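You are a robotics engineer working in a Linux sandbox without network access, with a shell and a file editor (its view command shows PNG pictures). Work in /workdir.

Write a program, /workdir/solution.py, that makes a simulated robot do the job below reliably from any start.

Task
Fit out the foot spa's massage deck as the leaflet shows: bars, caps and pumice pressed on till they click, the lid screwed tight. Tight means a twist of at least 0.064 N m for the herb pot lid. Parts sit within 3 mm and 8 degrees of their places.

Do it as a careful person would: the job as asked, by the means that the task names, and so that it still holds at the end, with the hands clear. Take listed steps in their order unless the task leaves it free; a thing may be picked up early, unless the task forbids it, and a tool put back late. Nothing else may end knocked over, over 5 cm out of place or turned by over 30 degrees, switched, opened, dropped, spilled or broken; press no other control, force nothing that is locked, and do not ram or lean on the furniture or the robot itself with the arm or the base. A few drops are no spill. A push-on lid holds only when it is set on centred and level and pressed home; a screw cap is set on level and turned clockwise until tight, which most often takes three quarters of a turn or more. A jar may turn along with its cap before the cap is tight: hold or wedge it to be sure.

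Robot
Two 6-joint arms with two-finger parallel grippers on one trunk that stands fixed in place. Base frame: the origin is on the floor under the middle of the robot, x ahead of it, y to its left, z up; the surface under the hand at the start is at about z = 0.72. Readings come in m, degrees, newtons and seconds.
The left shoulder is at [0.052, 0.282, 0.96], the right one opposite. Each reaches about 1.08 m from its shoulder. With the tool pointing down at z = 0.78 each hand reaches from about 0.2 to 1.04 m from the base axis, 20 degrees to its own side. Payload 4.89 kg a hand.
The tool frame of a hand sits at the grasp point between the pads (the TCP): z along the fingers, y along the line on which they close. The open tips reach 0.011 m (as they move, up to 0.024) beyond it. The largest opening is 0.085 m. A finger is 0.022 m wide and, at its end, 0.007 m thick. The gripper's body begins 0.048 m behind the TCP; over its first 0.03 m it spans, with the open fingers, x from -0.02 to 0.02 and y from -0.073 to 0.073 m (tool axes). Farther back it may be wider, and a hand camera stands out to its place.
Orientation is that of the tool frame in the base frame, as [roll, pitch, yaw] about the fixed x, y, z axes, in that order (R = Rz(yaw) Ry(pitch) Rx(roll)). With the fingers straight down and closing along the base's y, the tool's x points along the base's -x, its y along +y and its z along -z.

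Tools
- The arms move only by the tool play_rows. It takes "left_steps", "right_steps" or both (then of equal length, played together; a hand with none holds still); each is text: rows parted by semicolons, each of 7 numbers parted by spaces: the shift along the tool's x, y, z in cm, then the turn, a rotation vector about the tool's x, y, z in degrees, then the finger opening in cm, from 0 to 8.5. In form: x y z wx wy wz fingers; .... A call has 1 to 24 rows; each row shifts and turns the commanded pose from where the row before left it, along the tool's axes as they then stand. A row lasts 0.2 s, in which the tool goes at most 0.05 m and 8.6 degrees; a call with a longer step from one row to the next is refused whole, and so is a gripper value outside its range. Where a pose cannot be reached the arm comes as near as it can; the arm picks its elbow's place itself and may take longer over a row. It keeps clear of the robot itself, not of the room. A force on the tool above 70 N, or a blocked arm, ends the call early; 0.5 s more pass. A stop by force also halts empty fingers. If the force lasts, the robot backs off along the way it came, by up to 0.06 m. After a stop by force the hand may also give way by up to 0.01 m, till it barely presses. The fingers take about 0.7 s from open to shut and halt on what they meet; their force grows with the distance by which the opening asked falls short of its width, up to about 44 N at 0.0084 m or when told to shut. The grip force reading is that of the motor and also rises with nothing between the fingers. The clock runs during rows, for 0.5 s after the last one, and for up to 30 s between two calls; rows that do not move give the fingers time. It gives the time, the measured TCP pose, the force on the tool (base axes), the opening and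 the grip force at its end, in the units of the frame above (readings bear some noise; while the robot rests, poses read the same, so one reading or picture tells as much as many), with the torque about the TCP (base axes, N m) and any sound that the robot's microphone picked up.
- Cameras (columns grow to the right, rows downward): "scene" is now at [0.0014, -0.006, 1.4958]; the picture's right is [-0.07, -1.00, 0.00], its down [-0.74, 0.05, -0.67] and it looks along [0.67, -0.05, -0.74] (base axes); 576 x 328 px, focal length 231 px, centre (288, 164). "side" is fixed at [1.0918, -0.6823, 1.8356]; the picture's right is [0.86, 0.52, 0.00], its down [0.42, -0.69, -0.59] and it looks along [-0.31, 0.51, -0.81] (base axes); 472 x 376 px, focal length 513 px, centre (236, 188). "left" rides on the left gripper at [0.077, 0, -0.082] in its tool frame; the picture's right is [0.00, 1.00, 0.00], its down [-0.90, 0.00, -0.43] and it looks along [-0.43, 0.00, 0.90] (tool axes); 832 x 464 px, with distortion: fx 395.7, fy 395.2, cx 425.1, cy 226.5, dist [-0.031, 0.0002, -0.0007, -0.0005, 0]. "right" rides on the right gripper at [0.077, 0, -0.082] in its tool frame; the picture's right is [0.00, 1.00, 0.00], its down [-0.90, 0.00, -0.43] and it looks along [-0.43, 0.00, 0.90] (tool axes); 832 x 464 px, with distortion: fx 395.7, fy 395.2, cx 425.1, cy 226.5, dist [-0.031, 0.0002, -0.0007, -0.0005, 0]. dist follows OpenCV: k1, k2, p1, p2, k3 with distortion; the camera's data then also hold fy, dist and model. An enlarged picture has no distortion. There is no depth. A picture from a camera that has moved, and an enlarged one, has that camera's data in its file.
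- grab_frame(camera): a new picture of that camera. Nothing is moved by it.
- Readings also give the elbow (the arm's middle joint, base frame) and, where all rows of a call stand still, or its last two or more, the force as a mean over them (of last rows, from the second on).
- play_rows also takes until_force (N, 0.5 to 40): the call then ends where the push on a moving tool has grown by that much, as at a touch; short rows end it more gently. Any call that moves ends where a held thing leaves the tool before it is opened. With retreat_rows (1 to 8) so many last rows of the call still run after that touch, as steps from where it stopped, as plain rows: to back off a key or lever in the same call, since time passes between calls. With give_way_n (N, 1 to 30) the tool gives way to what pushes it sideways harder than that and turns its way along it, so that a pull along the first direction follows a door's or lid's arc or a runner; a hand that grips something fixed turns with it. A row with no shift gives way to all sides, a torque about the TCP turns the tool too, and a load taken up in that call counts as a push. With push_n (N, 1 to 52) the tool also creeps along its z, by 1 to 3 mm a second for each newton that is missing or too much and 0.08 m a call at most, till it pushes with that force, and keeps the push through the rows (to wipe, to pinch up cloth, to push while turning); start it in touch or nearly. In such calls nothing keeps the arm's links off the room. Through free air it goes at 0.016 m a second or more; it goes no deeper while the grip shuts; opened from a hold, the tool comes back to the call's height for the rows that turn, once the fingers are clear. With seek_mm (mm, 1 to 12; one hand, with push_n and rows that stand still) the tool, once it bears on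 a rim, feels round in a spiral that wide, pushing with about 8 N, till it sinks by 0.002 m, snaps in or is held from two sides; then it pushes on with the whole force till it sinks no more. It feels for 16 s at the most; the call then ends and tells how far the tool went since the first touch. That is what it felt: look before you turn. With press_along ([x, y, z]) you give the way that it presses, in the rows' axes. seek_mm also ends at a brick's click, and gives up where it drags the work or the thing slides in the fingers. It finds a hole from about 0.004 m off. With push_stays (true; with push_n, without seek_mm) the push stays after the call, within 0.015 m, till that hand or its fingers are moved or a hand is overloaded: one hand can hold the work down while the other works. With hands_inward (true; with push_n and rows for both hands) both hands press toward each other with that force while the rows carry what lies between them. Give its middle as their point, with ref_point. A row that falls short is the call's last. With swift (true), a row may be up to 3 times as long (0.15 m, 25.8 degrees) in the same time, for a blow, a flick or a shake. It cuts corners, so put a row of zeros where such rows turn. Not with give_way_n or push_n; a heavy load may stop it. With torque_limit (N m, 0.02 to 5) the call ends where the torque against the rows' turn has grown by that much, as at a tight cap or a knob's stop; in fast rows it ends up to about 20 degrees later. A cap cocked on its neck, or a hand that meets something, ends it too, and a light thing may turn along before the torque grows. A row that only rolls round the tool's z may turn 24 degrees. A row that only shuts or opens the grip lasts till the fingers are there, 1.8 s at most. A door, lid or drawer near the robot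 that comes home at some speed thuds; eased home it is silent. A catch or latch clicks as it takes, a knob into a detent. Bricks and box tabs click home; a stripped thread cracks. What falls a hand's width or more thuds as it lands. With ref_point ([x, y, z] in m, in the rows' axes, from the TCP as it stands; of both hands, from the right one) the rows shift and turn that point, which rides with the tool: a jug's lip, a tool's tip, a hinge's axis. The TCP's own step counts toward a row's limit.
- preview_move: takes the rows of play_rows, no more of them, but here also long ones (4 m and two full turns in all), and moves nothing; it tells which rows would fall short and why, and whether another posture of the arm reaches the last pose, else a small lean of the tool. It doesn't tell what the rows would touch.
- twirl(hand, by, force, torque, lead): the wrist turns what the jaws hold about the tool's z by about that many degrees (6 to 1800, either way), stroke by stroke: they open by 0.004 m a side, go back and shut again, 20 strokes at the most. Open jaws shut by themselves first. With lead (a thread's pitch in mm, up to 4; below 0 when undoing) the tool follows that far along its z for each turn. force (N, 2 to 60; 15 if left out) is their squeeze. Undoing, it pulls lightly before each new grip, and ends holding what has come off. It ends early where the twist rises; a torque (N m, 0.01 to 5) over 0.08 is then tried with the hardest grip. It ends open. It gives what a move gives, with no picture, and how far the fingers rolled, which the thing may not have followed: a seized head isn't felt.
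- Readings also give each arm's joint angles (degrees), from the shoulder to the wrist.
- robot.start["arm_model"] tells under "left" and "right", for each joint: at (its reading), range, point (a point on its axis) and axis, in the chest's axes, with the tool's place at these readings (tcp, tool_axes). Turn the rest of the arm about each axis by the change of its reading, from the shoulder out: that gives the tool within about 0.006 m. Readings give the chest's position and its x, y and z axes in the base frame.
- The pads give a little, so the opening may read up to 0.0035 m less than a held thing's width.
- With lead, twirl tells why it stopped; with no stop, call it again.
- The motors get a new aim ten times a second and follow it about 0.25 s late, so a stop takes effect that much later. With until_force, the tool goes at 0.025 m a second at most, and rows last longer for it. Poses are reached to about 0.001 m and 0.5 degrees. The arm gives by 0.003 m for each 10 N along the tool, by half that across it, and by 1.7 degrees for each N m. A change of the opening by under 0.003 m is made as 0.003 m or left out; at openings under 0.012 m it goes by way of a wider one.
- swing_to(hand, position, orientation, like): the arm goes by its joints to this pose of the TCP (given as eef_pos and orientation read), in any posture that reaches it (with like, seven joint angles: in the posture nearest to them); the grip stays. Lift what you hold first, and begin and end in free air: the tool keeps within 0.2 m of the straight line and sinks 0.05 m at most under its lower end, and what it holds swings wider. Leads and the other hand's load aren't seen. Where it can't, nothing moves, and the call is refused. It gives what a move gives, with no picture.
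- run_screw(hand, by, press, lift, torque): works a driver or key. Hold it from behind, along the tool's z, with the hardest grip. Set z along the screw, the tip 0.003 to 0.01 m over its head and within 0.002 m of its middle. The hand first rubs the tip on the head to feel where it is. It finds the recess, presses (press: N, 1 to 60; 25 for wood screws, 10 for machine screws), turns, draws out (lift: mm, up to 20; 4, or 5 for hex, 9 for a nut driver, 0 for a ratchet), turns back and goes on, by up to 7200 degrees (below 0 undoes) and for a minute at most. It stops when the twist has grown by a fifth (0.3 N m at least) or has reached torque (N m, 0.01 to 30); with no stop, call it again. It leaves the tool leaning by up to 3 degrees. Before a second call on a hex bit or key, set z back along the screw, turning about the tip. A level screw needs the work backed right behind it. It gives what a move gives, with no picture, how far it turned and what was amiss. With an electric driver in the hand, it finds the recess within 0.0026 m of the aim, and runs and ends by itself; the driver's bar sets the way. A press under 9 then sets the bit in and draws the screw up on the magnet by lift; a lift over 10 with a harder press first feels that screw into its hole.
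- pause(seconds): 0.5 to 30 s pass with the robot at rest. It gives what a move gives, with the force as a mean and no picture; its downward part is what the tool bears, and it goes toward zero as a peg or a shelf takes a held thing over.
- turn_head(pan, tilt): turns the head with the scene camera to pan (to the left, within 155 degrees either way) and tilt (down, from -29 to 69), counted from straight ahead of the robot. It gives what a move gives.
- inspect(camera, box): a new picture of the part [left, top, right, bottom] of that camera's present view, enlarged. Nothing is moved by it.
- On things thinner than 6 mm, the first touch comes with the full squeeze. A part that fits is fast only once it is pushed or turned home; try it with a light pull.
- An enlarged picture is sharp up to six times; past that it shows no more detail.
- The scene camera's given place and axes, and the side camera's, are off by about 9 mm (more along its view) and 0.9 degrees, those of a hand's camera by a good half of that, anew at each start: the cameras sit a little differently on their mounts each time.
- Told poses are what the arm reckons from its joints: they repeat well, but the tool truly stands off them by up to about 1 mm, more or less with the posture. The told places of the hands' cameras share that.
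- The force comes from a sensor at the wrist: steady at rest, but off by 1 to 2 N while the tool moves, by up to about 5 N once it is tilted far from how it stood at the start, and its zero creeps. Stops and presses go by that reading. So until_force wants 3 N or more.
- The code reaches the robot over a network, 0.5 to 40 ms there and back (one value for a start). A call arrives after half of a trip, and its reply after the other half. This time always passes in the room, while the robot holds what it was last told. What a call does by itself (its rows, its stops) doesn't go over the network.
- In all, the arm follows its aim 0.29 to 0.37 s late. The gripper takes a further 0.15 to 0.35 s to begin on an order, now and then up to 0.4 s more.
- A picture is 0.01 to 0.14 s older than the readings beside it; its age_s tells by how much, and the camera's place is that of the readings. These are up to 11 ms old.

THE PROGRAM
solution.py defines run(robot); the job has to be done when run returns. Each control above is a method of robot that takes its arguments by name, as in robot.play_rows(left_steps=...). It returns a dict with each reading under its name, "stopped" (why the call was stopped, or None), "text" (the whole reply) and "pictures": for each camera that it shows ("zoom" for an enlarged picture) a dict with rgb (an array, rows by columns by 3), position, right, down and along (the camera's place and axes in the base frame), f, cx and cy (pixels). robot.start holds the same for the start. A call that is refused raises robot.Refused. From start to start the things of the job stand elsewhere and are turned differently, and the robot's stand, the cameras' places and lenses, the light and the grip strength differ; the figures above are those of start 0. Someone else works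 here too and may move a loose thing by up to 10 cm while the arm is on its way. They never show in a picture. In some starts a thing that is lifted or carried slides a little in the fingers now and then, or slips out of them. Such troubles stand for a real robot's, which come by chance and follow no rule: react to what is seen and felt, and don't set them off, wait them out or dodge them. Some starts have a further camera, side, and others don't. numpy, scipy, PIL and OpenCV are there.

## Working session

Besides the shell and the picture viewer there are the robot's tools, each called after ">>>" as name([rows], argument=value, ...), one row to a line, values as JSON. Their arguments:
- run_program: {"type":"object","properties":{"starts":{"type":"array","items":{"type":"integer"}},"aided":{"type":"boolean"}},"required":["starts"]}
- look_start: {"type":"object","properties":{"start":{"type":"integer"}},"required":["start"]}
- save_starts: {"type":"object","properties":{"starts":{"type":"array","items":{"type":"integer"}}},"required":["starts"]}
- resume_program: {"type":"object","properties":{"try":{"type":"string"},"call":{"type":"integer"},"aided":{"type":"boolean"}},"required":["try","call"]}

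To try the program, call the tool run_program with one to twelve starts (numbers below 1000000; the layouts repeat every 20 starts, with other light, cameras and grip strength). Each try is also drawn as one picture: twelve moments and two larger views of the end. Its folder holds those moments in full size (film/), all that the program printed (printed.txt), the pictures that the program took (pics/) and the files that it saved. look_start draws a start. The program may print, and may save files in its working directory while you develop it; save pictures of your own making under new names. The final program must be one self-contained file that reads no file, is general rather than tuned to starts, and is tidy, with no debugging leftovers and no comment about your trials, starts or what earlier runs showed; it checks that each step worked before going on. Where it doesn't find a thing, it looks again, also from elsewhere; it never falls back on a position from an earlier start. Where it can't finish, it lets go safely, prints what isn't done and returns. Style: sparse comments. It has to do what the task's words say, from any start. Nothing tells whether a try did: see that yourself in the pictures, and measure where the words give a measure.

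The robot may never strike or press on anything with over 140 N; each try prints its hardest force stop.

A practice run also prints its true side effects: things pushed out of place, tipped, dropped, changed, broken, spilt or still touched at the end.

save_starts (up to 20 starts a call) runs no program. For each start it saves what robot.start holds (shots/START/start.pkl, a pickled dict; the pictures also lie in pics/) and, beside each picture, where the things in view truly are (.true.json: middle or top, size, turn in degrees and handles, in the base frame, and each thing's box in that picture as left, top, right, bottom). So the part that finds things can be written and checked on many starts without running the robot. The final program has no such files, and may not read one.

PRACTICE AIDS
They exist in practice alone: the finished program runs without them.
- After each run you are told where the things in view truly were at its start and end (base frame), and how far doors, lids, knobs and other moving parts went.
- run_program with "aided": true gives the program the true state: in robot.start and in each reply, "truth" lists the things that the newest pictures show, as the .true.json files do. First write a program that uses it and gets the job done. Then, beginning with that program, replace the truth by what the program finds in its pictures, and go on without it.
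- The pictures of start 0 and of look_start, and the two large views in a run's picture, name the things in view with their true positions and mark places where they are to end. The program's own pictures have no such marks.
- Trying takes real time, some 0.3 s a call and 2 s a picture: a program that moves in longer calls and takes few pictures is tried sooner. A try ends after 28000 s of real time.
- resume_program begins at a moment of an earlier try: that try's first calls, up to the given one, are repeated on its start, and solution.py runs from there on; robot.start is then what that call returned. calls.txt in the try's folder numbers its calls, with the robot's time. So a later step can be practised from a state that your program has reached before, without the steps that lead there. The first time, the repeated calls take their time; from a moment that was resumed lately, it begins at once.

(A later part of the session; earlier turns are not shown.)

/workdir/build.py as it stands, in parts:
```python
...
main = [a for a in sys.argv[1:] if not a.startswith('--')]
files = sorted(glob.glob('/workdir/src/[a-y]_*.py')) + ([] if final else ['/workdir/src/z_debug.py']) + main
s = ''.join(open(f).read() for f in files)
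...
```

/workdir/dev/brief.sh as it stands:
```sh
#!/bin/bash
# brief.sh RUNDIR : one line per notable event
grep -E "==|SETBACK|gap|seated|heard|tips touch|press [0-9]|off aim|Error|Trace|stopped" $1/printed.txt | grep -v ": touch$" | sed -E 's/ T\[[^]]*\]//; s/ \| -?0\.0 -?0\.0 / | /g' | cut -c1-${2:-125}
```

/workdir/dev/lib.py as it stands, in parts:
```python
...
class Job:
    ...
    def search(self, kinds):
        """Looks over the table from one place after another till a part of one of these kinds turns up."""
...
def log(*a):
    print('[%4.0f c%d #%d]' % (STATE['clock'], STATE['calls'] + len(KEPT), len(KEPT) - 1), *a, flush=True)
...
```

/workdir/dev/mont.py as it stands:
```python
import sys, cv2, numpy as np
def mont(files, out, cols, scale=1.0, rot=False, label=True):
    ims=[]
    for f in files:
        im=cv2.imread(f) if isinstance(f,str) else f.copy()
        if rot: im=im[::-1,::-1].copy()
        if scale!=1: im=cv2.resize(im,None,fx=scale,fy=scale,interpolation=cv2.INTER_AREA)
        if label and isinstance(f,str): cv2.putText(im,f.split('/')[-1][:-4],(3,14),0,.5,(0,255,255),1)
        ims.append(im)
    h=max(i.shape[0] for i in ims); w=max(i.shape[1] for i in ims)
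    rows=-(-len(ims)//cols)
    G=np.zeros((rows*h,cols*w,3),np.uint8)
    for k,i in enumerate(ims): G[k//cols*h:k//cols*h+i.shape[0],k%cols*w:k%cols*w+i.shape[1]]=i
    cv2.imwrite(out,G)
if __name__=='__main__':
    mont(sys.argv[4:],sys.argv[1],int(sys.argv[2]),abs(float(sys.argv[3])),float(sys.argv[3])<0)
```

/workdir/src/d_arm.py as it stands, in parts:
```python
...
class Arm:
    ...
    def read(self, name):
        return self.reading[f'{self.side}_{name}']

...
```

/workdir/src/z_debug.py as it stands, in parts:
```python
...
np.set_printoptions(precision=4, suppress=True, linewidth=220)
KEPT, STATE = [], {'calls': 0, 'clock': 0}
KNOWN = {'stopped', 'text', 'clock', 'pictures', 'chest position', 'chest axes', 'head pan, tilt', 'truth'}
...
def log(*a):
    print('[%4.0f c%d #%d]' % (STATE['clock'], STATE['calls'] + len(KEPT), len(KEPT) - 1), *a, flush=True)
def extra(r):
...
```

```bash
cd /workdir && python3 - <<'EOF'
p='src/z_debug.py'; s=open(p).read()
s=s.replace("*a, flush=True)","*a, flush=True, file=LOG)").replace("KEPT, STATE =","LOG = open('log.txt', 'w') if 'solution' in __name__ or __name__ != 'lib' else None\nKEPT, STATE =")
open(p,'w').write(s)
EOF
for s in 21 22 23 24 25 26 27 28; do cp runs/010_start$s/printed.txt runs/010_start$s/log.txt; done
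sed -i 's/printed.txt/log.txt/' dev/brief.sh
grep -hE "seated (keeper|herb)" runs/010_start2*/log.txt | cut -c1-110; echo; grep -hE "SETBACK" runs/010_start2[256]/log.txt; grep -E "SETBACK" runs/010_start21/log.txt | head -3
```

```text
[ 288 c147 #35]   seated keeper bar m0.97 s1.00 r0.05 (-0.0 0.1 -0.0 | -0.0 0.0 -0.0)
[ 334 c170 #39]   seated keeper bar m0.77 s1.00 r0.06 (0.0 0.2 -0.0 | -0.0 0.0 0.0)
[ 387 c200 #43]   seated keeper bar m0.80 s1.00 r0.12 (0.0 -0.0 -0.0 | -0.0 0.0 -0.1)
[ 730 c389 #76]   seated herb basket m0.94 s0.52 r0.04 (0.4 -0.6 0.0 | 0.0 -0.0 0.0)
[ 757 c405 #80]   seated herb block m0.83 s0.45 r0.33 (3.0 -2.6 0.0 | 0.0 -0.0 -0.0)
[ 281 c153 #38]   seated keeper bar m0.97 s1.00 r0.22 (0.0 -0.1 -0.0 | -0.0 0.0 -0.0)
[ 320 c176 #42]   seated keeper bar m0.97 s1.00 r0.03 (0.1 -0.1 -0.0 | 0.0 0.0 -0.1)
[ 358 c198 #46]   seated keeper bar m0.85 s1.00 r0.07 (0.1 -0.0 -0.0 | 0.0 0.0 0.1)
[ 588 c331 #74]   seated herb basket m1.00 s0.51 r0.04 (0.5 -0.6 0.0 | -0.0 0.0 0.0)
[ 614 c347 #78]   seated herb block m1.00 s0.43 r0.13 (0.1 -1.6 -0.0 | -0.0 -0.0 -0.0)
[ 475 c254 #55]   seated keeper bar m0.55 s1.00 r0.08 (0.0 0.6 -0.0 | -0.0 0.0 0.1)
[ 307 c152 #38]   seated keeper bar m0.97 s1.00 r0.24 (-0.1 -0.2 -0.0 | -0.0 0.0 0.2)
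[ 443 c225 #49]   seated keeper bar m0.97 s1.00 r0.07 (0.1 -0.0 -0.0 | 0.0 0.0 -0.0)
[ 484 c247 #53]   seated keeper bar m0.79 s1.00 r0.05 (-0.0 0.1 -0.0 | 0.0 0.0 -0.2)
[ 723 c376 #81]   seated herb basket m0.97 s0.53 r0.04 (0.3 -0.1 -0.0 | -0.0 -0.0 0.0)
[ 751 c392 #85]   seated herb block m1.00 s0.46 r0.13 (0.1 -0.9 -0.0 | 0.0 -0.0 -0.0)
[ 264 c137 #35]   seated keeper bar m0.97 s1.00 r0.21 (-0.0 0.1 -0.0 | -0.0 0.0 0.1)
[ 310 c160 #39]   seated keeper bar m0.97 s1.00 r0.05 (0.0 0.1 -0.0 | -0.0 0.0 -0.0)
[ 364 c184 #43]   seated keeper bar m0.71 s1.00 r0.08 (-0.0 0.1 -0.0 | -0.0 0.0 0.1)
[ 638 c332 #76]   seated herb basket m1.00 s0.51 r0.05 (0.1 0.3 0.0 | -0.0 0.0 -0.0)
[ 665 c348 #80]   seated herb block m1.00 s0.43 r0.18 (1.0 -0.4 0.0 | 0.0 -0.0 -0.0)
[ 368 c196 #46]   seated keeper bar m0.56 s1.00 r0.10 (0.1 0.1 -0.0 | -0.0 0.0 0.0)

[ 131 c64 #17] SETBACK the ribbed roller is not where it was
[ 318 c157 #40] SETBACK the keeper bar stands at another height
[ 375 c192 #44] SETBACK the keeper bar does not go into its seat
[ 560 c291 #67] SETBACK the toe pad has slid in the fingers
[ 642 c341 #67] SETBACK the toe pad does not go into its seat
[ 757 c405 #80] SETBACK the herb block is not seen in its seat
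[ 852 c441 #93] SETBACK no herb block was found
```

```bash
cd /workdir && for s in 23 24 27 28; do echo == $s; grep -E "keeper|around|held|load" runs/010_start$s/log.txt | grep -v ^Setback | sed -n '/== left keeper/,$p' | head -12 | cut -c1-170; done
```

```text
== 23
[ 218 c114 #31] == left keeper bar (455.9 15.0 728.7 | 0.0 0.0 91.3) -> (80.0 0.0 38.6 | 0.0 0.0 90.0) 0
[ 228 c119 #33]   around m1.00 s0.84 r0.06 vs above (-0.0 0.1 -0.0 | 0.0 -0.0 0.0) z error -0.1
[ 230 c120 #33]   load (23.6 0.0 -26.8 | 0.0 0.0 0.0)
[ 241 c125 #34]   held m0.69 s0.84 r0.08 (21.5 0.0 -26.8 | 0.0 -0.0 -0.1) free m0.81 s0.72 r0.03 (18.8 -0.7 -16.7 | 0.1 1.1 0.1)  w16.0 g27
[ 241 c125 #34] SETBACK the keeper bar has slid in the fingers
[ 261 c134 #35] == left keeper bar (402.7 15.5 728.7 | 0.0 0.0 90.8) -> (80.0 0.0 38.6 | 0.0 0.0 90.0) 0
[ 269 c139 #37]   around m1.00 s0.84 r0.07 vs above (0.2 -0.2 -0.0 | 0.0 -0.0 -0.0) z error 0.7
[ 271 c140 #37]   load (23.9 -0.0 -27.1 | 0.0 0.0 0.0)
[ 282 c145 #38]   held m0.69 s0.84 r0.09 (21.8 -0.0 -27.1 | 0.0 -0.0 -0.2) free m0.81 s0.70 r0.03 (19.6 -0.8 -16.5 | 0.1 -0.3 -0.2)  w16.0 g28
[ 282 c145 #38] SETBACK the keeper bar has slid in the fingers
Not fitted: keeper bar, keeper bar, keeper bar, heel disc, heel disc, disc cap, disc cap, toe pad, toe pad, herb basket, herb block, lid, pumice
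== 24
[ 431 c230 #51] == left keeper bar (504.6 -86.1 728.8 | 0.0 0.0 91.4) -> (80.0 0.0 38.6 | 0.0 0.0 90.0) 0
[ 442 c235 #53]   around m1.00 s0.85 r0.04 vs above (0.1 0.1 0.0 | -0.0 -0.0 -0.0) z error 0.4
[ 444 c236 #53]   load (23.4 0.0 -27.0 | 0.0 0.0 0.0)
[ 449 c240 #54]   held m0.81 s0.85 r0.07 (23.4 -0.3 -27.0 | 0.0 -0.0 0.1) free m0.82 s0.70 r0.14 (24.8 0.5 -19.1 | -0.2 -8.7 1.0)  w16.0 g24
[ 475 c254 #55]   seated keeper bar m0.55 s1.00 r0.08 (0.0 0.6 -0.0 | -0.0 0.0 0.1)
[ 475 c254 #55] SETBACK the keeper bar is not seen in its seat
[ 478 c257 #56] == left keeper bar (451.9 -265.8 728.8 | 0.0 0.0 90.8) -> (80.0 0.0 38.6 | 0.0 0.0 90.0) 0
[ 489 c262 #58]   around m1.00 s0.85 r0.04 vs above (0.4 -0.0 -0.0 | 0.0 -0.0 -0.0) z error 0.9
[ 491 c263 #58]   load (22.9 -0.0 -26.3 | 0.0 0.0 0.0)
[ 497 c267 #59]   held m0.91 s0.80 r0.09 (22.7 -0.4 -26.3 | 0.0 -0.0 -0.0) free m0.75 s0.77 r0.04 (17.7 1.4 -9.0 | -0.3 -1.6 0.2)  w16.0 g25
[ 529 c288 #59] SETBACK the keeper bar does not go into its seat
[ 546 c297 #60] == left keeper bar (505.6 -85.3 728.8 | 0.0 0.0 -88.7) -> (80.0 0.0 38.6 | 0.0 0.0 90.0) 0
== 27
[ 218 c114 #31] == left keeper bar (449.8 48.8 728.9 | 0.0 0.0 110.8) -> (80.0 0.0 38.6 | 0.0 0.0 90.0) 0
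[ 227 c119 #33]   around m0.84 s0.90 r0.03 vs above (-2.1 0.0 0.0 | 0.0 -0.0 0.0) z error -5.3
[ 227 c119 #33] SETBACK the keeper bar stands at another height
[ 230 c122 #34] == left keeper bar (450.0 47.9 723.6 | 0.0 0.0 110.9) -> (80.0 0.0 38.6 | 0.0 0.0 90.0) 0
[ 238 c127 #36]   around m0.81 s0.91 r0.42 vs above (-1.9 0.0 0.0 | -0.0 -0.0 -0.3) z error -4.9
[ 238 c127 #36] SETBACK the keeper bar stands at another height
[ 242 c130 #37] == left keeper bar (450.3 47.3 718.7 | 0.0 0.0 110.8) -> (80.0 0.0 38.6 | 0.0 0.0 90.0) 0
[ 250 c135 #39]   around m0.85 s0.90 r0.03 vs above (-1.6 -0.0 -0.0 | 0.0 -0.0 0.0) z error -4.4
[ 250 c135 #39] SETBACK the keeper bar stands at another height
[ 254 c138 #40] == left keeper bar (449.9 48.1 724.5 | 0.0 0.0 110.8) -> (80.0 0.0 38.6 | 0.0 0.0 90.0) 0
[ 261 c143 #42]   around m0.82 s0.90 r0.32 vs above (-2.5 0.0 0.0 | -0.0 0.0 -0.2) z error -6.3
[ 261 c143 #42] SETBACK the keeper bar stands at another height
== 28
[ 328 c174 #42] == left keeper bar (502.2 -164.8 728.7 | 0.0 0.0 90.8) -> (80.0 0.0 38.6 | 0.0 0.0 90.0) 0
[ 338 c179 #44]   around m1.00 s0.86 r0.03 vs above (0.5 0.1 -0.0 | 0.0 -0.0 0.0) z error 1.4
[ 340 c180 #44]   load (22.7 -0.0 -26.4 | 0.0 0.0 0.0)
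[ 346 c184 #45]   held m0.83 s0.85 r0.08 (22.7 -0.1 -26.4 | 0.0 -0.0 -0.1) free m0.85 s0.69 r0.09 (24.1 0.8 -17.9 | -0.2 -9.6 0.9)  w16.0 g25
[ 368 c196 #46]   seated keeper bar m0.56 s1.00 r0.10 (0.1 0.1 -0.0 | -0.0 0.0 0.0)
[ 368 c196 #46] SETBACK the keeper bar is not seen in its seat
[ 370 c199 #47] == left keeper bar (544.4 24.5 728.7 | 0.0 0.0 83.8) -> (80.0 0.0 38.6 | 0.0 0.0 90.0) 0
[ 381 c204 #49]   around m1.00 s0.88 r0.05 vs above (0.3 0.1 -0.0 | 0.0 0.0 0.0) z error 0.8
[ 383 c205 #49]   load (22.7 -0.0 -27.3 | 0.0 0.0 0.0)
[ 389 c209 #50]   held m0.81 s0.88 r0.06 (20.7 -0.1 -27.3 | 0.0 -0.0 -0.0) free m0.84 s0.84 r0.05 (19.7 -0.1 -27.1 | 0.0 -1.3 0.1)  w16.0 g22
[ 389 c209 #50] SETBACK the keeper bar has slid in the fingers
[ 406 c218 #51] == left keeper bar (502.4 15.1 728.7 | 0.0 0.0 90.9) -> (80.0 0.0 38.6 | 0.0 0.0 90.0) 0
```

```bash
cd /workdir && python3 dev/show.py 010_start27 32 33 -n && cp pics/m1.png pics/a.png && python3 dev/show.py 010_start23 33 34 && cp pics/m1.png pics/b.png && python3 dev/show.py 010_start24 54 55 && cp pics/m1.png pics/c.png && python3 -c "
import cv2,numpy as np
cv2.imwrite('pics/m1.png',np.vstack([cv2.imread('pics/%s.png'%k) for k in 'abc']))"
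```

```text
(no output)
```

View /workdir/pics/m1.png

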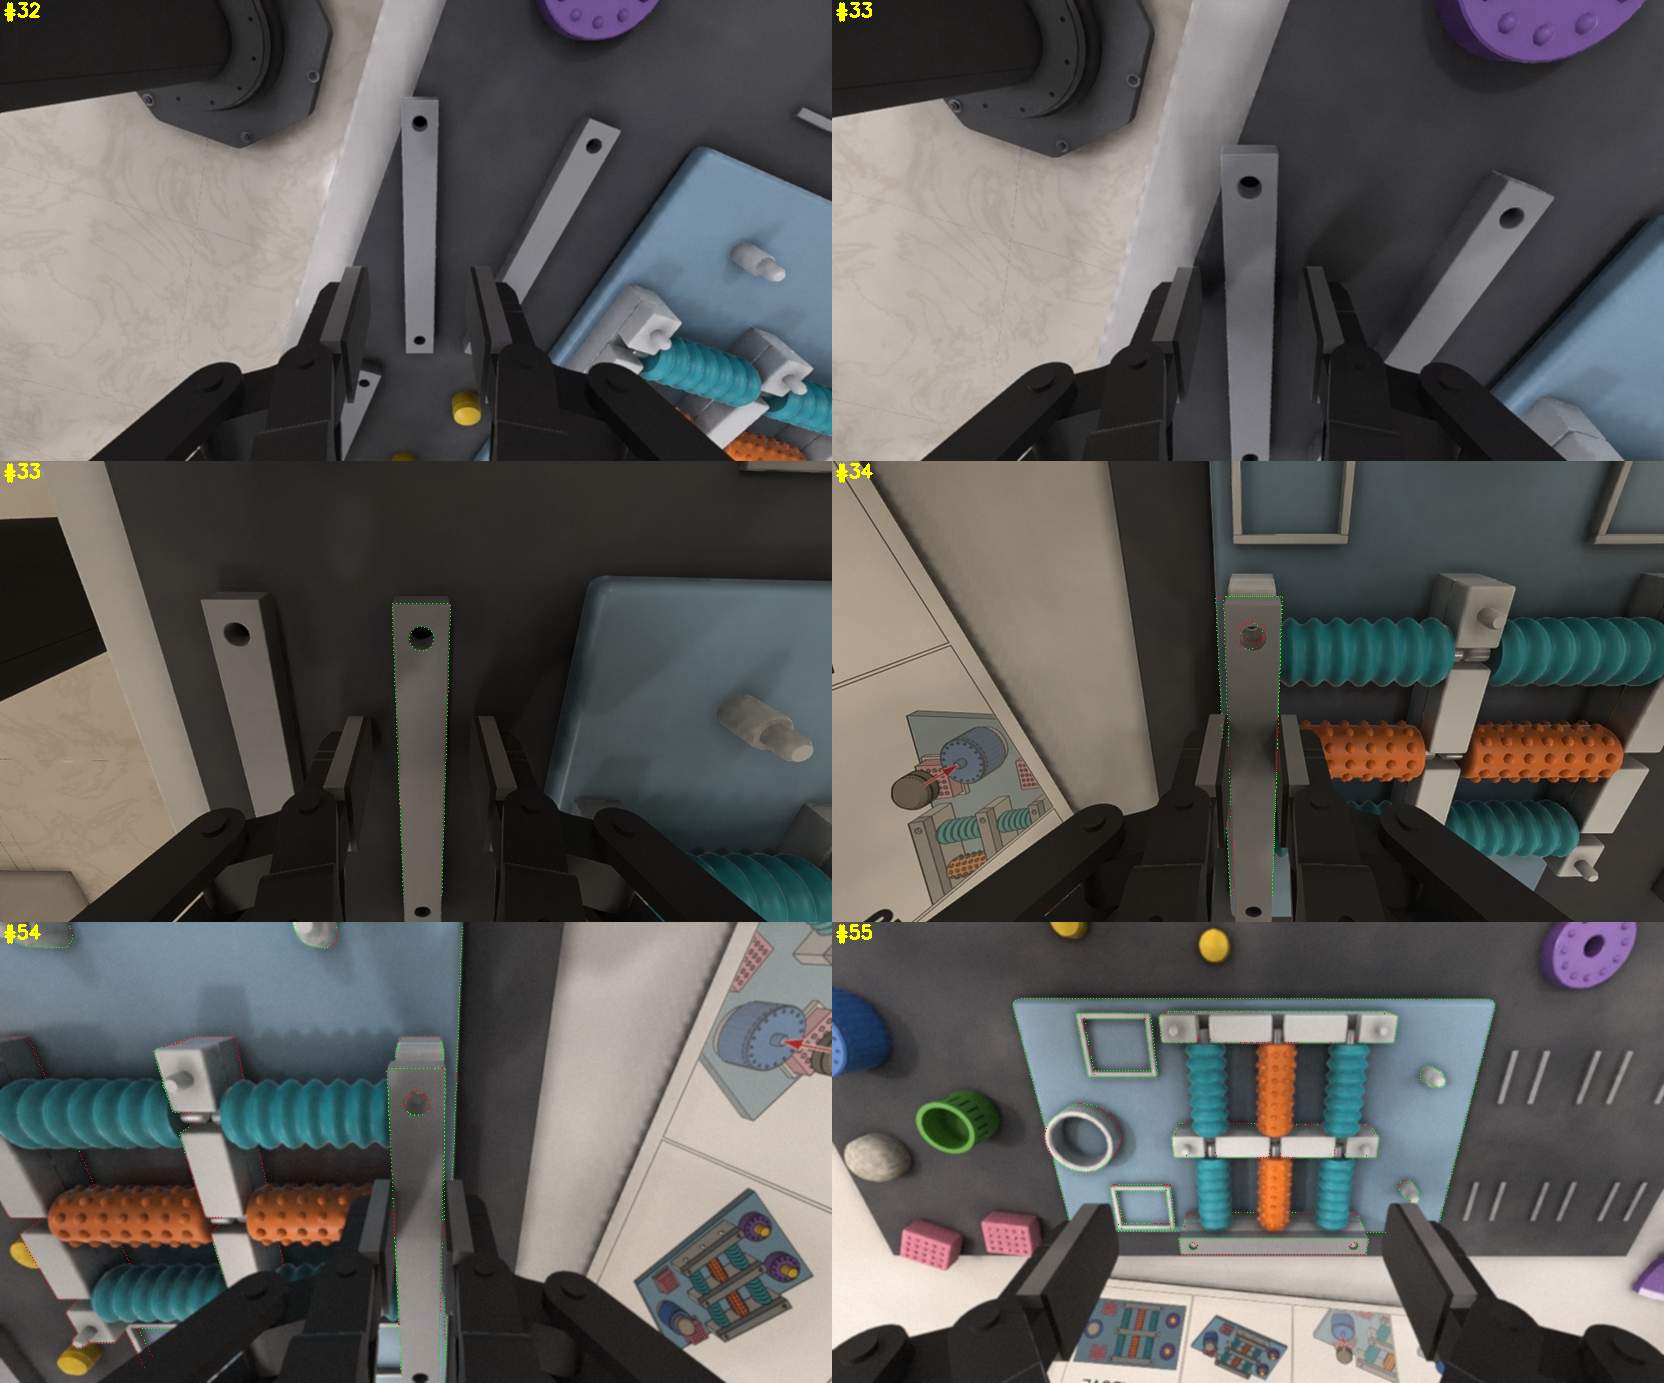

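```bash
cd /workdir && sed -n '/== .* toe pad/,/== .* herb basket/p' runs/010_start21/log.txt | grep -v "~ stopped\|^Setback" | sed -E 's/ T\[[^]]*\]//' | cut -c1-175 | head -60; echo; sed -n '/ 318 c157/,/ 375 c192/p' runs/010_start25/log.txt | grep -v "~ stopped\|^Setback" | sed -E 's/ T\[[^]]*\]//' | cut -c1-175 | head -12
```

```text
[ 532 c282 #59] == right toe pad (906.3 -301.3 729.1 | 0.0 0.0 111.4) -> (66.0 -107.0 14.0 | 0.0 0.0 90.0) 0
[ 544 c286 #60]   survey m0.92 s0.65 r0.11 (795.5 -0.6 729.4 | -0.0 -0.0 0.3)
[ 548 c288 #61] look (905.6 -301.0 729.4 | 0.0 0.0 110.1) 13.2 180 0.052000000000000005
[ 553 c291 #62]   around m0.99 s1.00 r0.03 vs above (-0.1 0.2 0.0 | 0.0 -0.0 0.1) z error -0.2
[ 556 c292 #62]   grip F[-0.3  0.2  0.5] w33.1 g18
[ 556 c292 #62]   load (-0.6 -0.0 -30.5 | 0.0 0.0 0.0)
[ 562 c296 #63]   held m0.72 s0.88 r0.08 (-0.7 -0.0 -30.5 | -0.0 0.0 -0.3) free m0.85 s0.82 r0.03 (1.5 -0.3 -33.1 | -0.2 -5.2 -0.5)  w33.1 g18
[ 562 c296 #63]   deck m0.56 s0.11 r0.27 (795.4 -0.3 729.4 | 0.0 -0.0 0.2) at seat (-0.2 -0.2 -0.0 | 0.0 0.0 -0.1)
[ 566 c298 #63]   gap (0, 0) 5.0 (-0.6 0.4 5.0 | 0.1 0.0 0.1) F[-0.7 -0.2  1.7] w33.1 g17
[ 567 c299 #63]   gap (0, 0) 4.9 (-0.6 0.3 4.9 | 0.1 -0.1 0.1) F[-0.1 -0.1  1.5] w33.1 g18
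[ 572 c302 #63]   gap (1, 0) 5.0 (1.0 0.2 5.0 | -0.2 -0.1 -0.2) F[-0.6  0.2  1.3] w33.1 g18
[ 577 c305 #63]   gap (-1, 0) 0.1 (-0.7 0.2 0.1 | 0.1 0.1 0.2) F[-1.7  0.4  7.7] w33.1 g18
[ 585 c309 #64]   survey m0.89 s0.61 r0.08 (795.4 -1.0 729.4 | -0.0 -0.0 0.3)
[ 585 c309 #64]   seated toe pad m0.94 s0.77 r0.19 (0.3 -1.2 -0.0 | 0.0 0.0 0.1)
[ 585 c309 #64] == right toe pad (866.4 -239.2 729.4 | 0.0 0.0 83.4) -> (-66.0 -107.0 14.0 | 0.0 0.0 90.0) 0
[ 590 c311 #65] look (866.3 -239.2 729.4 | 0.0 0.0 83.5) 13.1 0 0.052000000000000005
[ 595 c314 #66]   around m0.98 s1.00 r0.06 vs above (0.3 0.0 -0.0 | -0.0 0.0 0.1) z error 0.9
[ 597 c315 #66]   grip F[-0.3  0.2  0.6] w33.1 g18
[ 597 c315 #66]   load (0.6 0.0 -30.3 | 0.0 0.0 0.0)
[ 610 c320 #67]   held m0.70 s0.83 r0.12 (0.7 -0.0 -30.3 | -0.0 0.0 -0.2) free m0.85 s0.82 r0.06 (3.1 -0.4 -33.3 | -0.4 -5.1 -0.4)  w32.8 g18
[ 610 c320 #67]   deck m0.30 s0.07 r0.41 (795.3 -1.0 729.4 | 0.0 0.0 0.2) at seat (-0.1 -0.2 -0.0 | -0.0 0.0 -0.0)
[ 613 c322 #67]   gap (0, 0) 5.3 (0.2 -0.3 5.3 | 0.2 0.0 0.1) F[ 0.  -0.2  1.3] w33.1 g18
[ 615 c323 #67]   gap (0, 0) 5.3 (0.1 -0.1 5.3 | -0.2 0.0 0.2) F[-0.4  0.3  1.6] w33.1 g18
[ 619 c326 #67]   gap (1, 0) 5.1 (0.8 -0.6 5.1 | 0.2 -0.1 -0.3) F[-0.6  0.   1.9] w33.1 g18
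[ 624 c329 #67]   gap (-1, 0) 5.2 (-1.1 1.1 5.2 | -0.2 0.1 0.1) F[-0.4  0.   2.2] w32.8 g18
[ 628 c332 #67]   gap (0, 1) 5.0 (0.3 0.4 5.0 | 0.2 0.0 0.2) F[-0.4  0.3  1.9] w32.8 g17
[ 633 c335 #67]   gap (0, -1) 4.9 (-0.9 -0.6 4.9 | -0.2 -0.1 -0.4) F[-0.4 -0.2  1.8] w32.8 g18
[ 637 c338 #67]   gap (2, 0) 5.0 (2.3 0.0 5.0 | -0.1 -0.4 0.1) F[-0.4  0.8  1.5] w32.8 g18
[ 642 c341 #67]   gap (-2, 0) 5.0 (-2.4 0.2 5.0 | 0.3 0.4 0.1) F[-0.3  0.   1.8] w32.8 g18
[ 642 c341 #67] SETBACK the toe pad does not go into its seat
[ 660 c350 #68] == right toe pad (644.9 -102.2 729.4 | 0.0 0.0 0.7) -> (-66.0 -107.0 14.0 | 0.0 0.0 90.0) 0
[ 663 c352 #69] look (645.0 -102.1 729.4 | 0.0 0.0 0.6) 14.0 0 0.052000000000000005
[ 668 c355 #70]   around m1.00 s1.00 r0.05 vs above (-0.0 -0.0 -0.0 | -0.0 0.0 -0.1) z error -0.0
[ 670 c356 #70]   grip F[-0.2 -0.1  1.3] w33.1 g18
[ 670 c356 #70]   load (-0.6 0.0 -31.1 | 0.0 0.0 0.0)
[ 678 c360 #71]   held m0.71 s0.88 r0.10 (-0.6 0.1 -31.1 | -0.0 0.0 0.5) free m0.82 s0.82 r0.04 (1.9 -0.2 -34.1 | -0.3 -5.7 0.7)  w33.1 g18
[ 678 c360 #71]   deck m0.31 s0.07 r0.40 (795.2 -1.0 729.4 | 0.0 0.0 0.2) at seat (-0.1 -0.2 -0.0 | -0.0 0.0 -0.1)
[ 682 c362 #71]   gap (0, 0) 5.3 (0.2 0.5 5.3 | 0.2 0.1 -0.1) F[-0.6  0.   1.5] w33.1 g18
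[ 684 c363 #71]   gap (0, 0) 5.2 (0.2 0.2 5.2 | 0.4 -0.1 -0.1) F[-0.5 -0.3  1.3] w33.1 g18
[ 688 c366 #71]   gap (1, 0) 5.5 (1.7 0.3 5.5 | -0.5 -0.1 -0.1) F[-0.7 -0.5  2.1] w33.1 g18
[ 693 c369 #71]   gap (-1, 0) -0.1 (-1.2 0.3 -0.1 | 0.3 0.0 -0.1) F[-2.  -0.7  6.8] w33.1 g18
[ 701 c373 #72]   survey m0.82 s0.55 r0.07 (795.2 -0.6 729.4 | -0.0 -0.0 0.3)
[ 701 c373 #72]   seated toe pad m0.99 s1.00 r0.26 (0.3 -0.7 0.0 | -0.0 -0.0 0.2)
[ 701 c373 #72] == right herb basket (615.8 -253.1 729.4 | 0.0 0.0 -0.0) -> (0.0 -141.0 14.0 | 0.0 0.0 0.0) 0

[ 318 c157 #40]   around m1.00 s0.85 r0.07 vs above (1.3 -0.1 -0.0 | -0.0 -0.0 0.0) z error 3.3
[ 318 c157 #40] SETBACK the keeper bar stands at another height
[ 322 c160 #41] == right keeper bar (502.0 -82.1 732.0 | 0.0 0.0 90.7) -> (0.0 0.0 38.6 | 0.0 0.0 90.0) 0
[ 324 c162 #42] look (502.1 -84.3 732.0 | 0.0 0.0 90.8) 13.0 180 0.034
[ 330 c165 #43]   around m1.00 s0.85 r0.35 vs above (-0.3 0.1 -0.0 | -0.0 -0.0 0.1) z error -0.8
[ 332 c166 #43]   grip F[0.  0.7 1. ] w16.1 g23
[ 332 c166 #43]   load (22.6 -0.0 -26.2 | 0.0 0.0 0.0)
[ 343 c171 #44]   held m0.84 s0.77 r0.20 (22.2 -0.4 -26.2 | -0.0 -0.0 -0.3) free m0.87 s0.81 r0.08 (23.6 -0.1 -30.1 | -0.1 0.1 -0.3)  w16.1 g23
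[ 343 c171 #44]   deck m0.67 s0.30 r0.05 (695.5 -149.6 728.7 | -0.0 -0.0 -0.1) at seat (-0.0 0.1 0.0 | -0.0 0.0 -0.0)
[ 346 c173 #44]   gap (0, 0) 10.8 (0.2 0.2 12.0 | -0.0 -0.1 0.3) F[0.4 0.2 0.8] w16.1 g23
[ 348 c174 #44]   gap (0, 0) 10.7 (0.2 0.3 11.9 | -0.0 -0.1 0.3) F[ 0.2 -0.3  1.1] w16.1 g22
[ 352 c177 #44]   gap (1, 0) 10.8 (1.1 -0.8 12.0 | -0.0 -0.1 -0.2) F[0.4 0.4 1.2] w16.1 g22
```

```bash
cd /workdir && python3 dev/show.py 010_start21 62 63 66 67 -b 260 60 600 400 -s 2.2; grep -hE "gap" runs/010_start2*/log.txt | awk '{print}' | wc -l
```

```text
232
```

View /workdir/pics/m1.png

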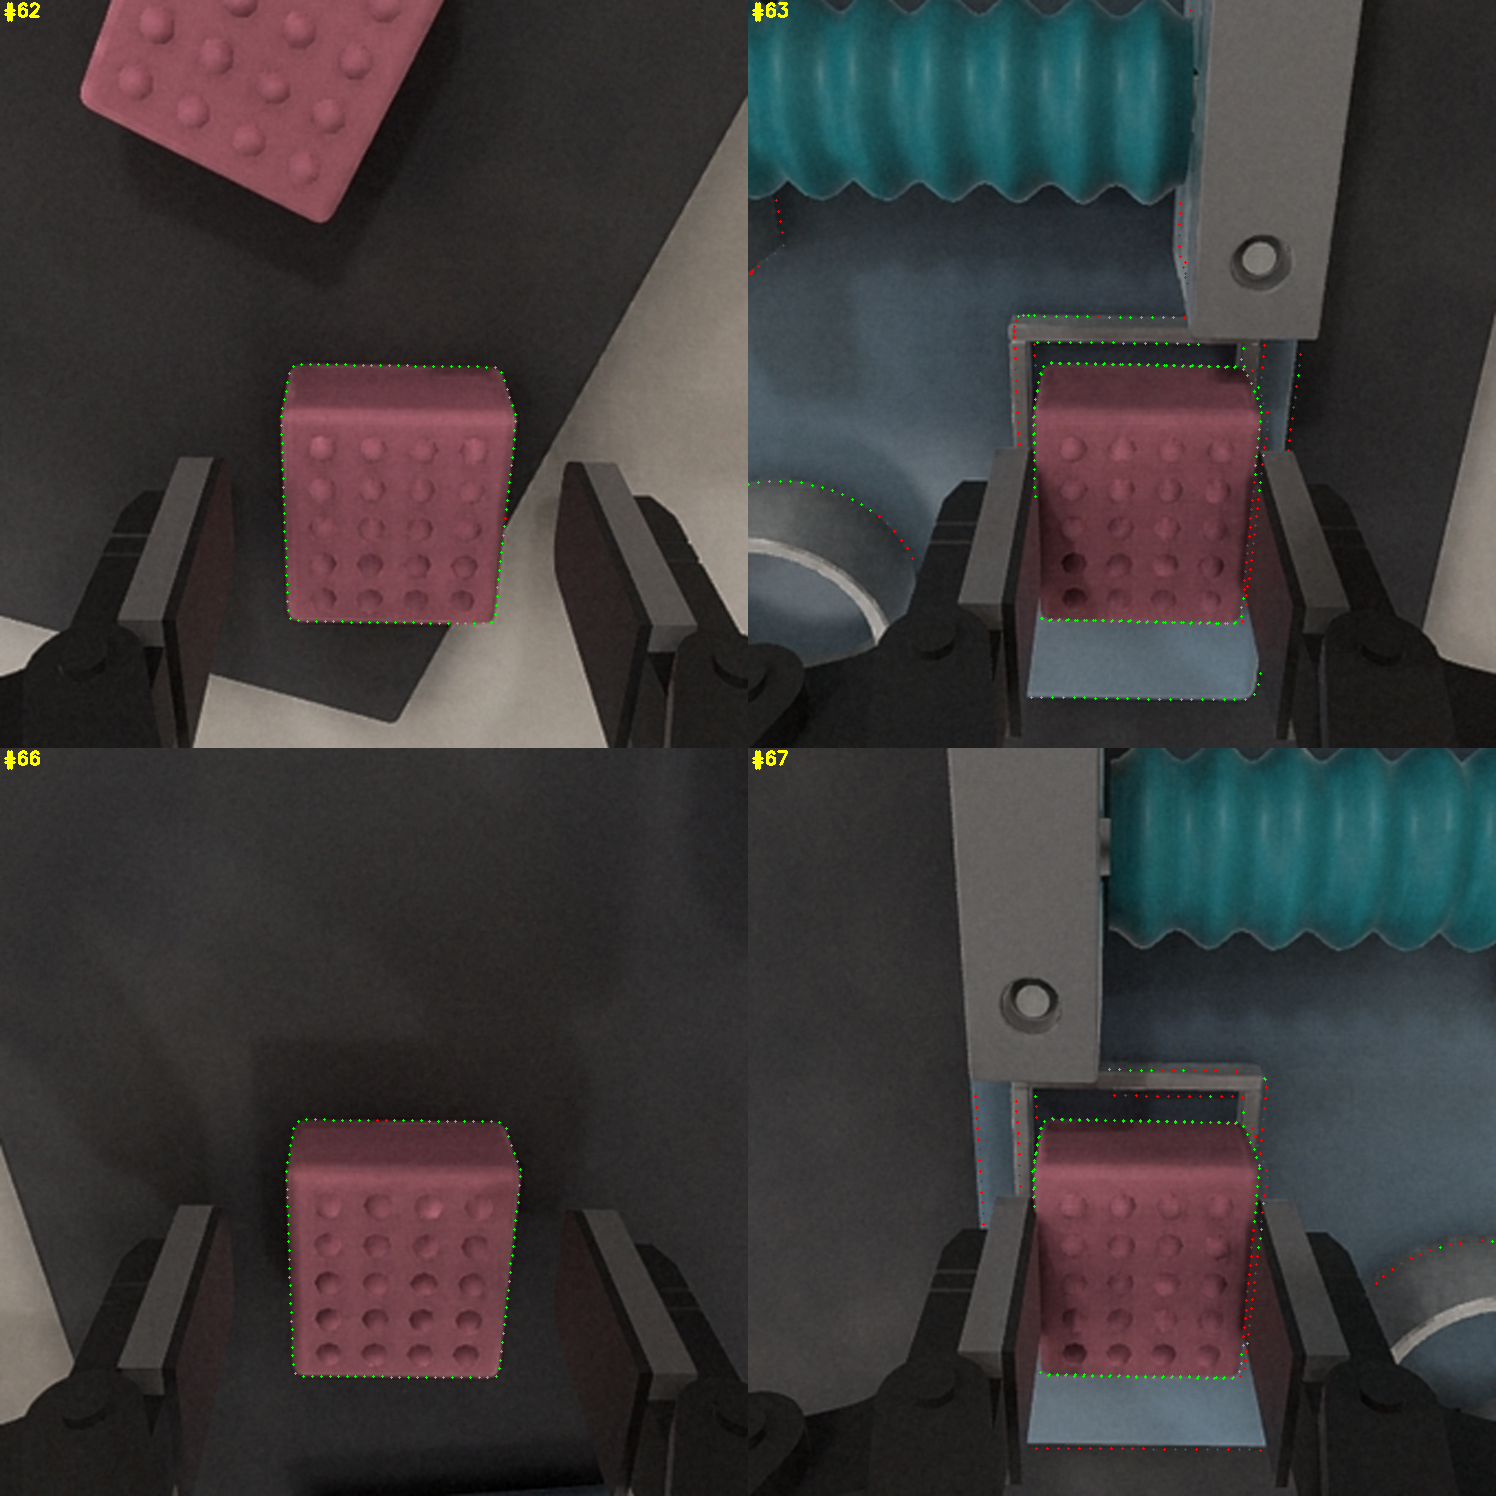

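```bash
cd /workdir && cat > dev/stats.py <<'EOF'
import sys,re,glob,collections
D=collections.defaultdict(list)
for f in sorted(sum([glob.glob(f'runs/{a}*/log.txt') for a in sys.argv[1:]],[])):
    st=f.split('start')[1].split('/')[0]; cur=None
    for l in open(f):
        m=re.search(r'== (left|right) ([a-z ]+) \(',l)
        if m: cur=dict(k=m.group(2),side=m.group(1)[0],g=[],st=st); D[cur['k']].append(cur)
        m=re.search(r'gap \((.*?)\) (-?[\d.]+)',l)
        if m and cur: cur['g'].append((m.group(1),float(m.group(2))))
        m=re.search(r'  deck m([\d.]+)',l)
        if m and cur: cur['m']=m.group(1)
for k,v in D.items():
    v=[c for c in v if c['g']]
    print(k,len(v),'first:',sum(len(c['g'])==1 for c in v),'|',' '.join('%s%s:%d@%s(%s)m%s'%(c['st'],c['side'],len(c['g']),c['g'][0][1],c['g'][-1][0].replace(' ',''),c.get('m')) for c in v if len(c['g'])>1))
EOF
python3 dev/stats.py 010; grep -hE "SETBACK" runs/010_start2*/log.txt | sed 's/.*SETBACK//' | sort | uniq -c; cat dev/leaf.py
```

```text
studded roller 16 first: 13 | 22l:4@17.3(-1,0)m0.91 24l:4@17.9(-1,0)m0.73 28l:4@17.6(-1,0)m0.72
ribbed roller 32 first: 28 | 21l:4@17.6(-1,0)m0.68 24l:4@18.0(-1,0)m0.63 24l:4@17.8(-1,0)m0.87 28l:4@17.4(-1,0)m0.60
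keeper bar 24 first: 11 | 21l:4@6.4(-1,0)m0.52 22r:2@4.0(0,0)m0.51 24l:2@4.9(0,0)m0.45 24l:8@8.8(-2,0)m0.43 24l:8@8.6(-2,0)m0.45 24l:8@8.8(-2,0)m0.45 24l:8@9.0(-2,0)m0.41 24l:8@8.8(-2,0)m0.41 25r:8@10.8(-2,0)m0.67 28l:8@8.9(-2,0)m0.44 28l:8@8.9(-2,0)m0.42 28l:8@9.1(-2,0)m0.44 28l:8@8.9(-2,0)m0.44
heel disc 8 first: 7 | 21l:2@12.1(0,0)m0.48
disc cap 8 first: 5 | 21l:2@4.1(0,0)m0.55 21l:3@6.5(1,0)m0.76 26l:2@4.6(0,0)m0.57
toe pad 9 first: 4 | 21r:4@5.0(-1,0)m0.56 21r:8@5.3(-2,0)m0.30 21r:4@5.3(-1,0)m0.31 22r:4@5.5(-1,0)m0.54 25r:3@5.0(1,0)m0.83
herb basket 4 first: 4 | 
herb block 4 first: 4 | 
lid 3 first: 1 | 22r:2@5.9(0,0)m0.72 25r:2@5.0(0,0)m0.80
pumice 3 first: 3 | 
      2  a finger met something at the keeper bar
     11  no herb block was found
     12  the hand met something on its way down
      1  the herb block is not seen in its seat
     10  the keeper bar does not go into its seat
      8  the keeper bar has slid in the fingers
      2  the keeper bar is not seen in its seat
      1  the keeper bar is not where it was
     15  the keeper bar stands at another height
      3  the ribbed roller has slid in the fingers
      1  the ribbed roller is not where it was
      4  the studded roller has slid in the fingers
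      1  the studded roller stands at another height
      1  the toe pad does not go into its seat
      1  the toe pad has slid in the fingers
import sys,pickle,json; sys.path.insert(0,'dev')
from lib import *
from mont import mont
X0=[705,755,705,555,605,655,655,605,655,705,755,755,555,605,655,705,705,655,655,755]
Y0=[135,185,-15,135,35,35,85,185,135,185,135,35,35,-15,185,85,185,-15,85,135]
DECKS={s:np.array([X0[s]+40,Y0[s]-185,728])*MM for s in range(20)}
def load(run):
    import glob
    K=pickle.load(open(run+'/kept.pkl','rb')); files=sorted(glob.glob(run+'/pics/*_zoom.png'))
    for k,f in zip(K,files): k['file']=f
    return K
def view_of(k,mount=None):
    return View({**k['pic'],'rgb':cv2.imread(k['file'])[...,::-1]},k['gains'],k['mount'] if mount is None else mount)
if __name__=='__main__':
    out=[]
    for s in range(20):
        d=pickle.load(open(f'shots/{s}/start.pkl','rb')); v=View(d['pictures']['right'],np.ones(3),np.eye(4))
        x,y=np.meshgrid(np.arange(.26,.05,-.0015),np.arange(.33,-.33,-.0015),indexing='ij')
        q=(np.dstack([x,y,x*0-.008])+DECKS[s]-v.cam[:3,3])@v.cam[:3,:3]; u=q[...,:2]/q[...,2:]; u*=1-.031*(u**2).sum(-1,keepdims=True)
        im=np.uint8(np.clip(v.sample(u*v.f+v.centre),0,255))[...,::-1].copy()
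        for xx in(.14,.17,.2): r=int((.26-xx)/.0015); im[r,::3]=(0,0,255)
        im[::3,220]=(0,0,255); cv2.putText(im,str(s),(2,14),0,.5,(0,255,255),1); out.append(im)
    mont(out,'pics/m1.png',4)
    for s in(0,11,5,12):
        K=load(f'runs/007_start{s}'); f=gripper_shape(.0852)
        vs=[view_of(k) for k in K[:6]]; m,D,q=calibrate(vs,pose(DECKS[s]),f)
        sift=cv2.SIFT_create(3000); fe=[sift.detectAndCompute(cv2.cvtColor(np.uint8(np.clip(v.rgb,0,255)),cv2.COLOR_RGB2GRAY),None) for v in vs]; P=[]
        for a,b in((0,4),(0,5),(4,5)):
            for m1,m2 in cv2.BFMatcher().knnMatch(fe[a][1],fe[b][1],k=2):
                if m1.distance<.75*m2.distance:
                    da,db=vs[a].rays(fe[a][0][m1.queryIdx].pt),vs[b].rays(fe[b][0][m1.trainIdx].pt); oa,ob=vs[a].cam[:3,3],vs[b].cam[:3,3]
                    t=np.linalg.lstsq(np.c_[da,-db],ob-oa,rcond=None)[0]
                    if np.linalg.norm(oa+da*t[0]-ob-db*t[1])<.0015: P.append(oa+da*t[0]-DECKS[s])
        P=np.array(P); P=P[(P[:,0]>.13)&(P[:,0]<.4)&(P[:,2]>.005)]
        c=np.linalg.lstsq(np.c_[np.ones(len(P)),P[:,1:]],P[:,0],rcond=None)[0]; print(s,len(P),c,P.min(0),P.max(0))
```

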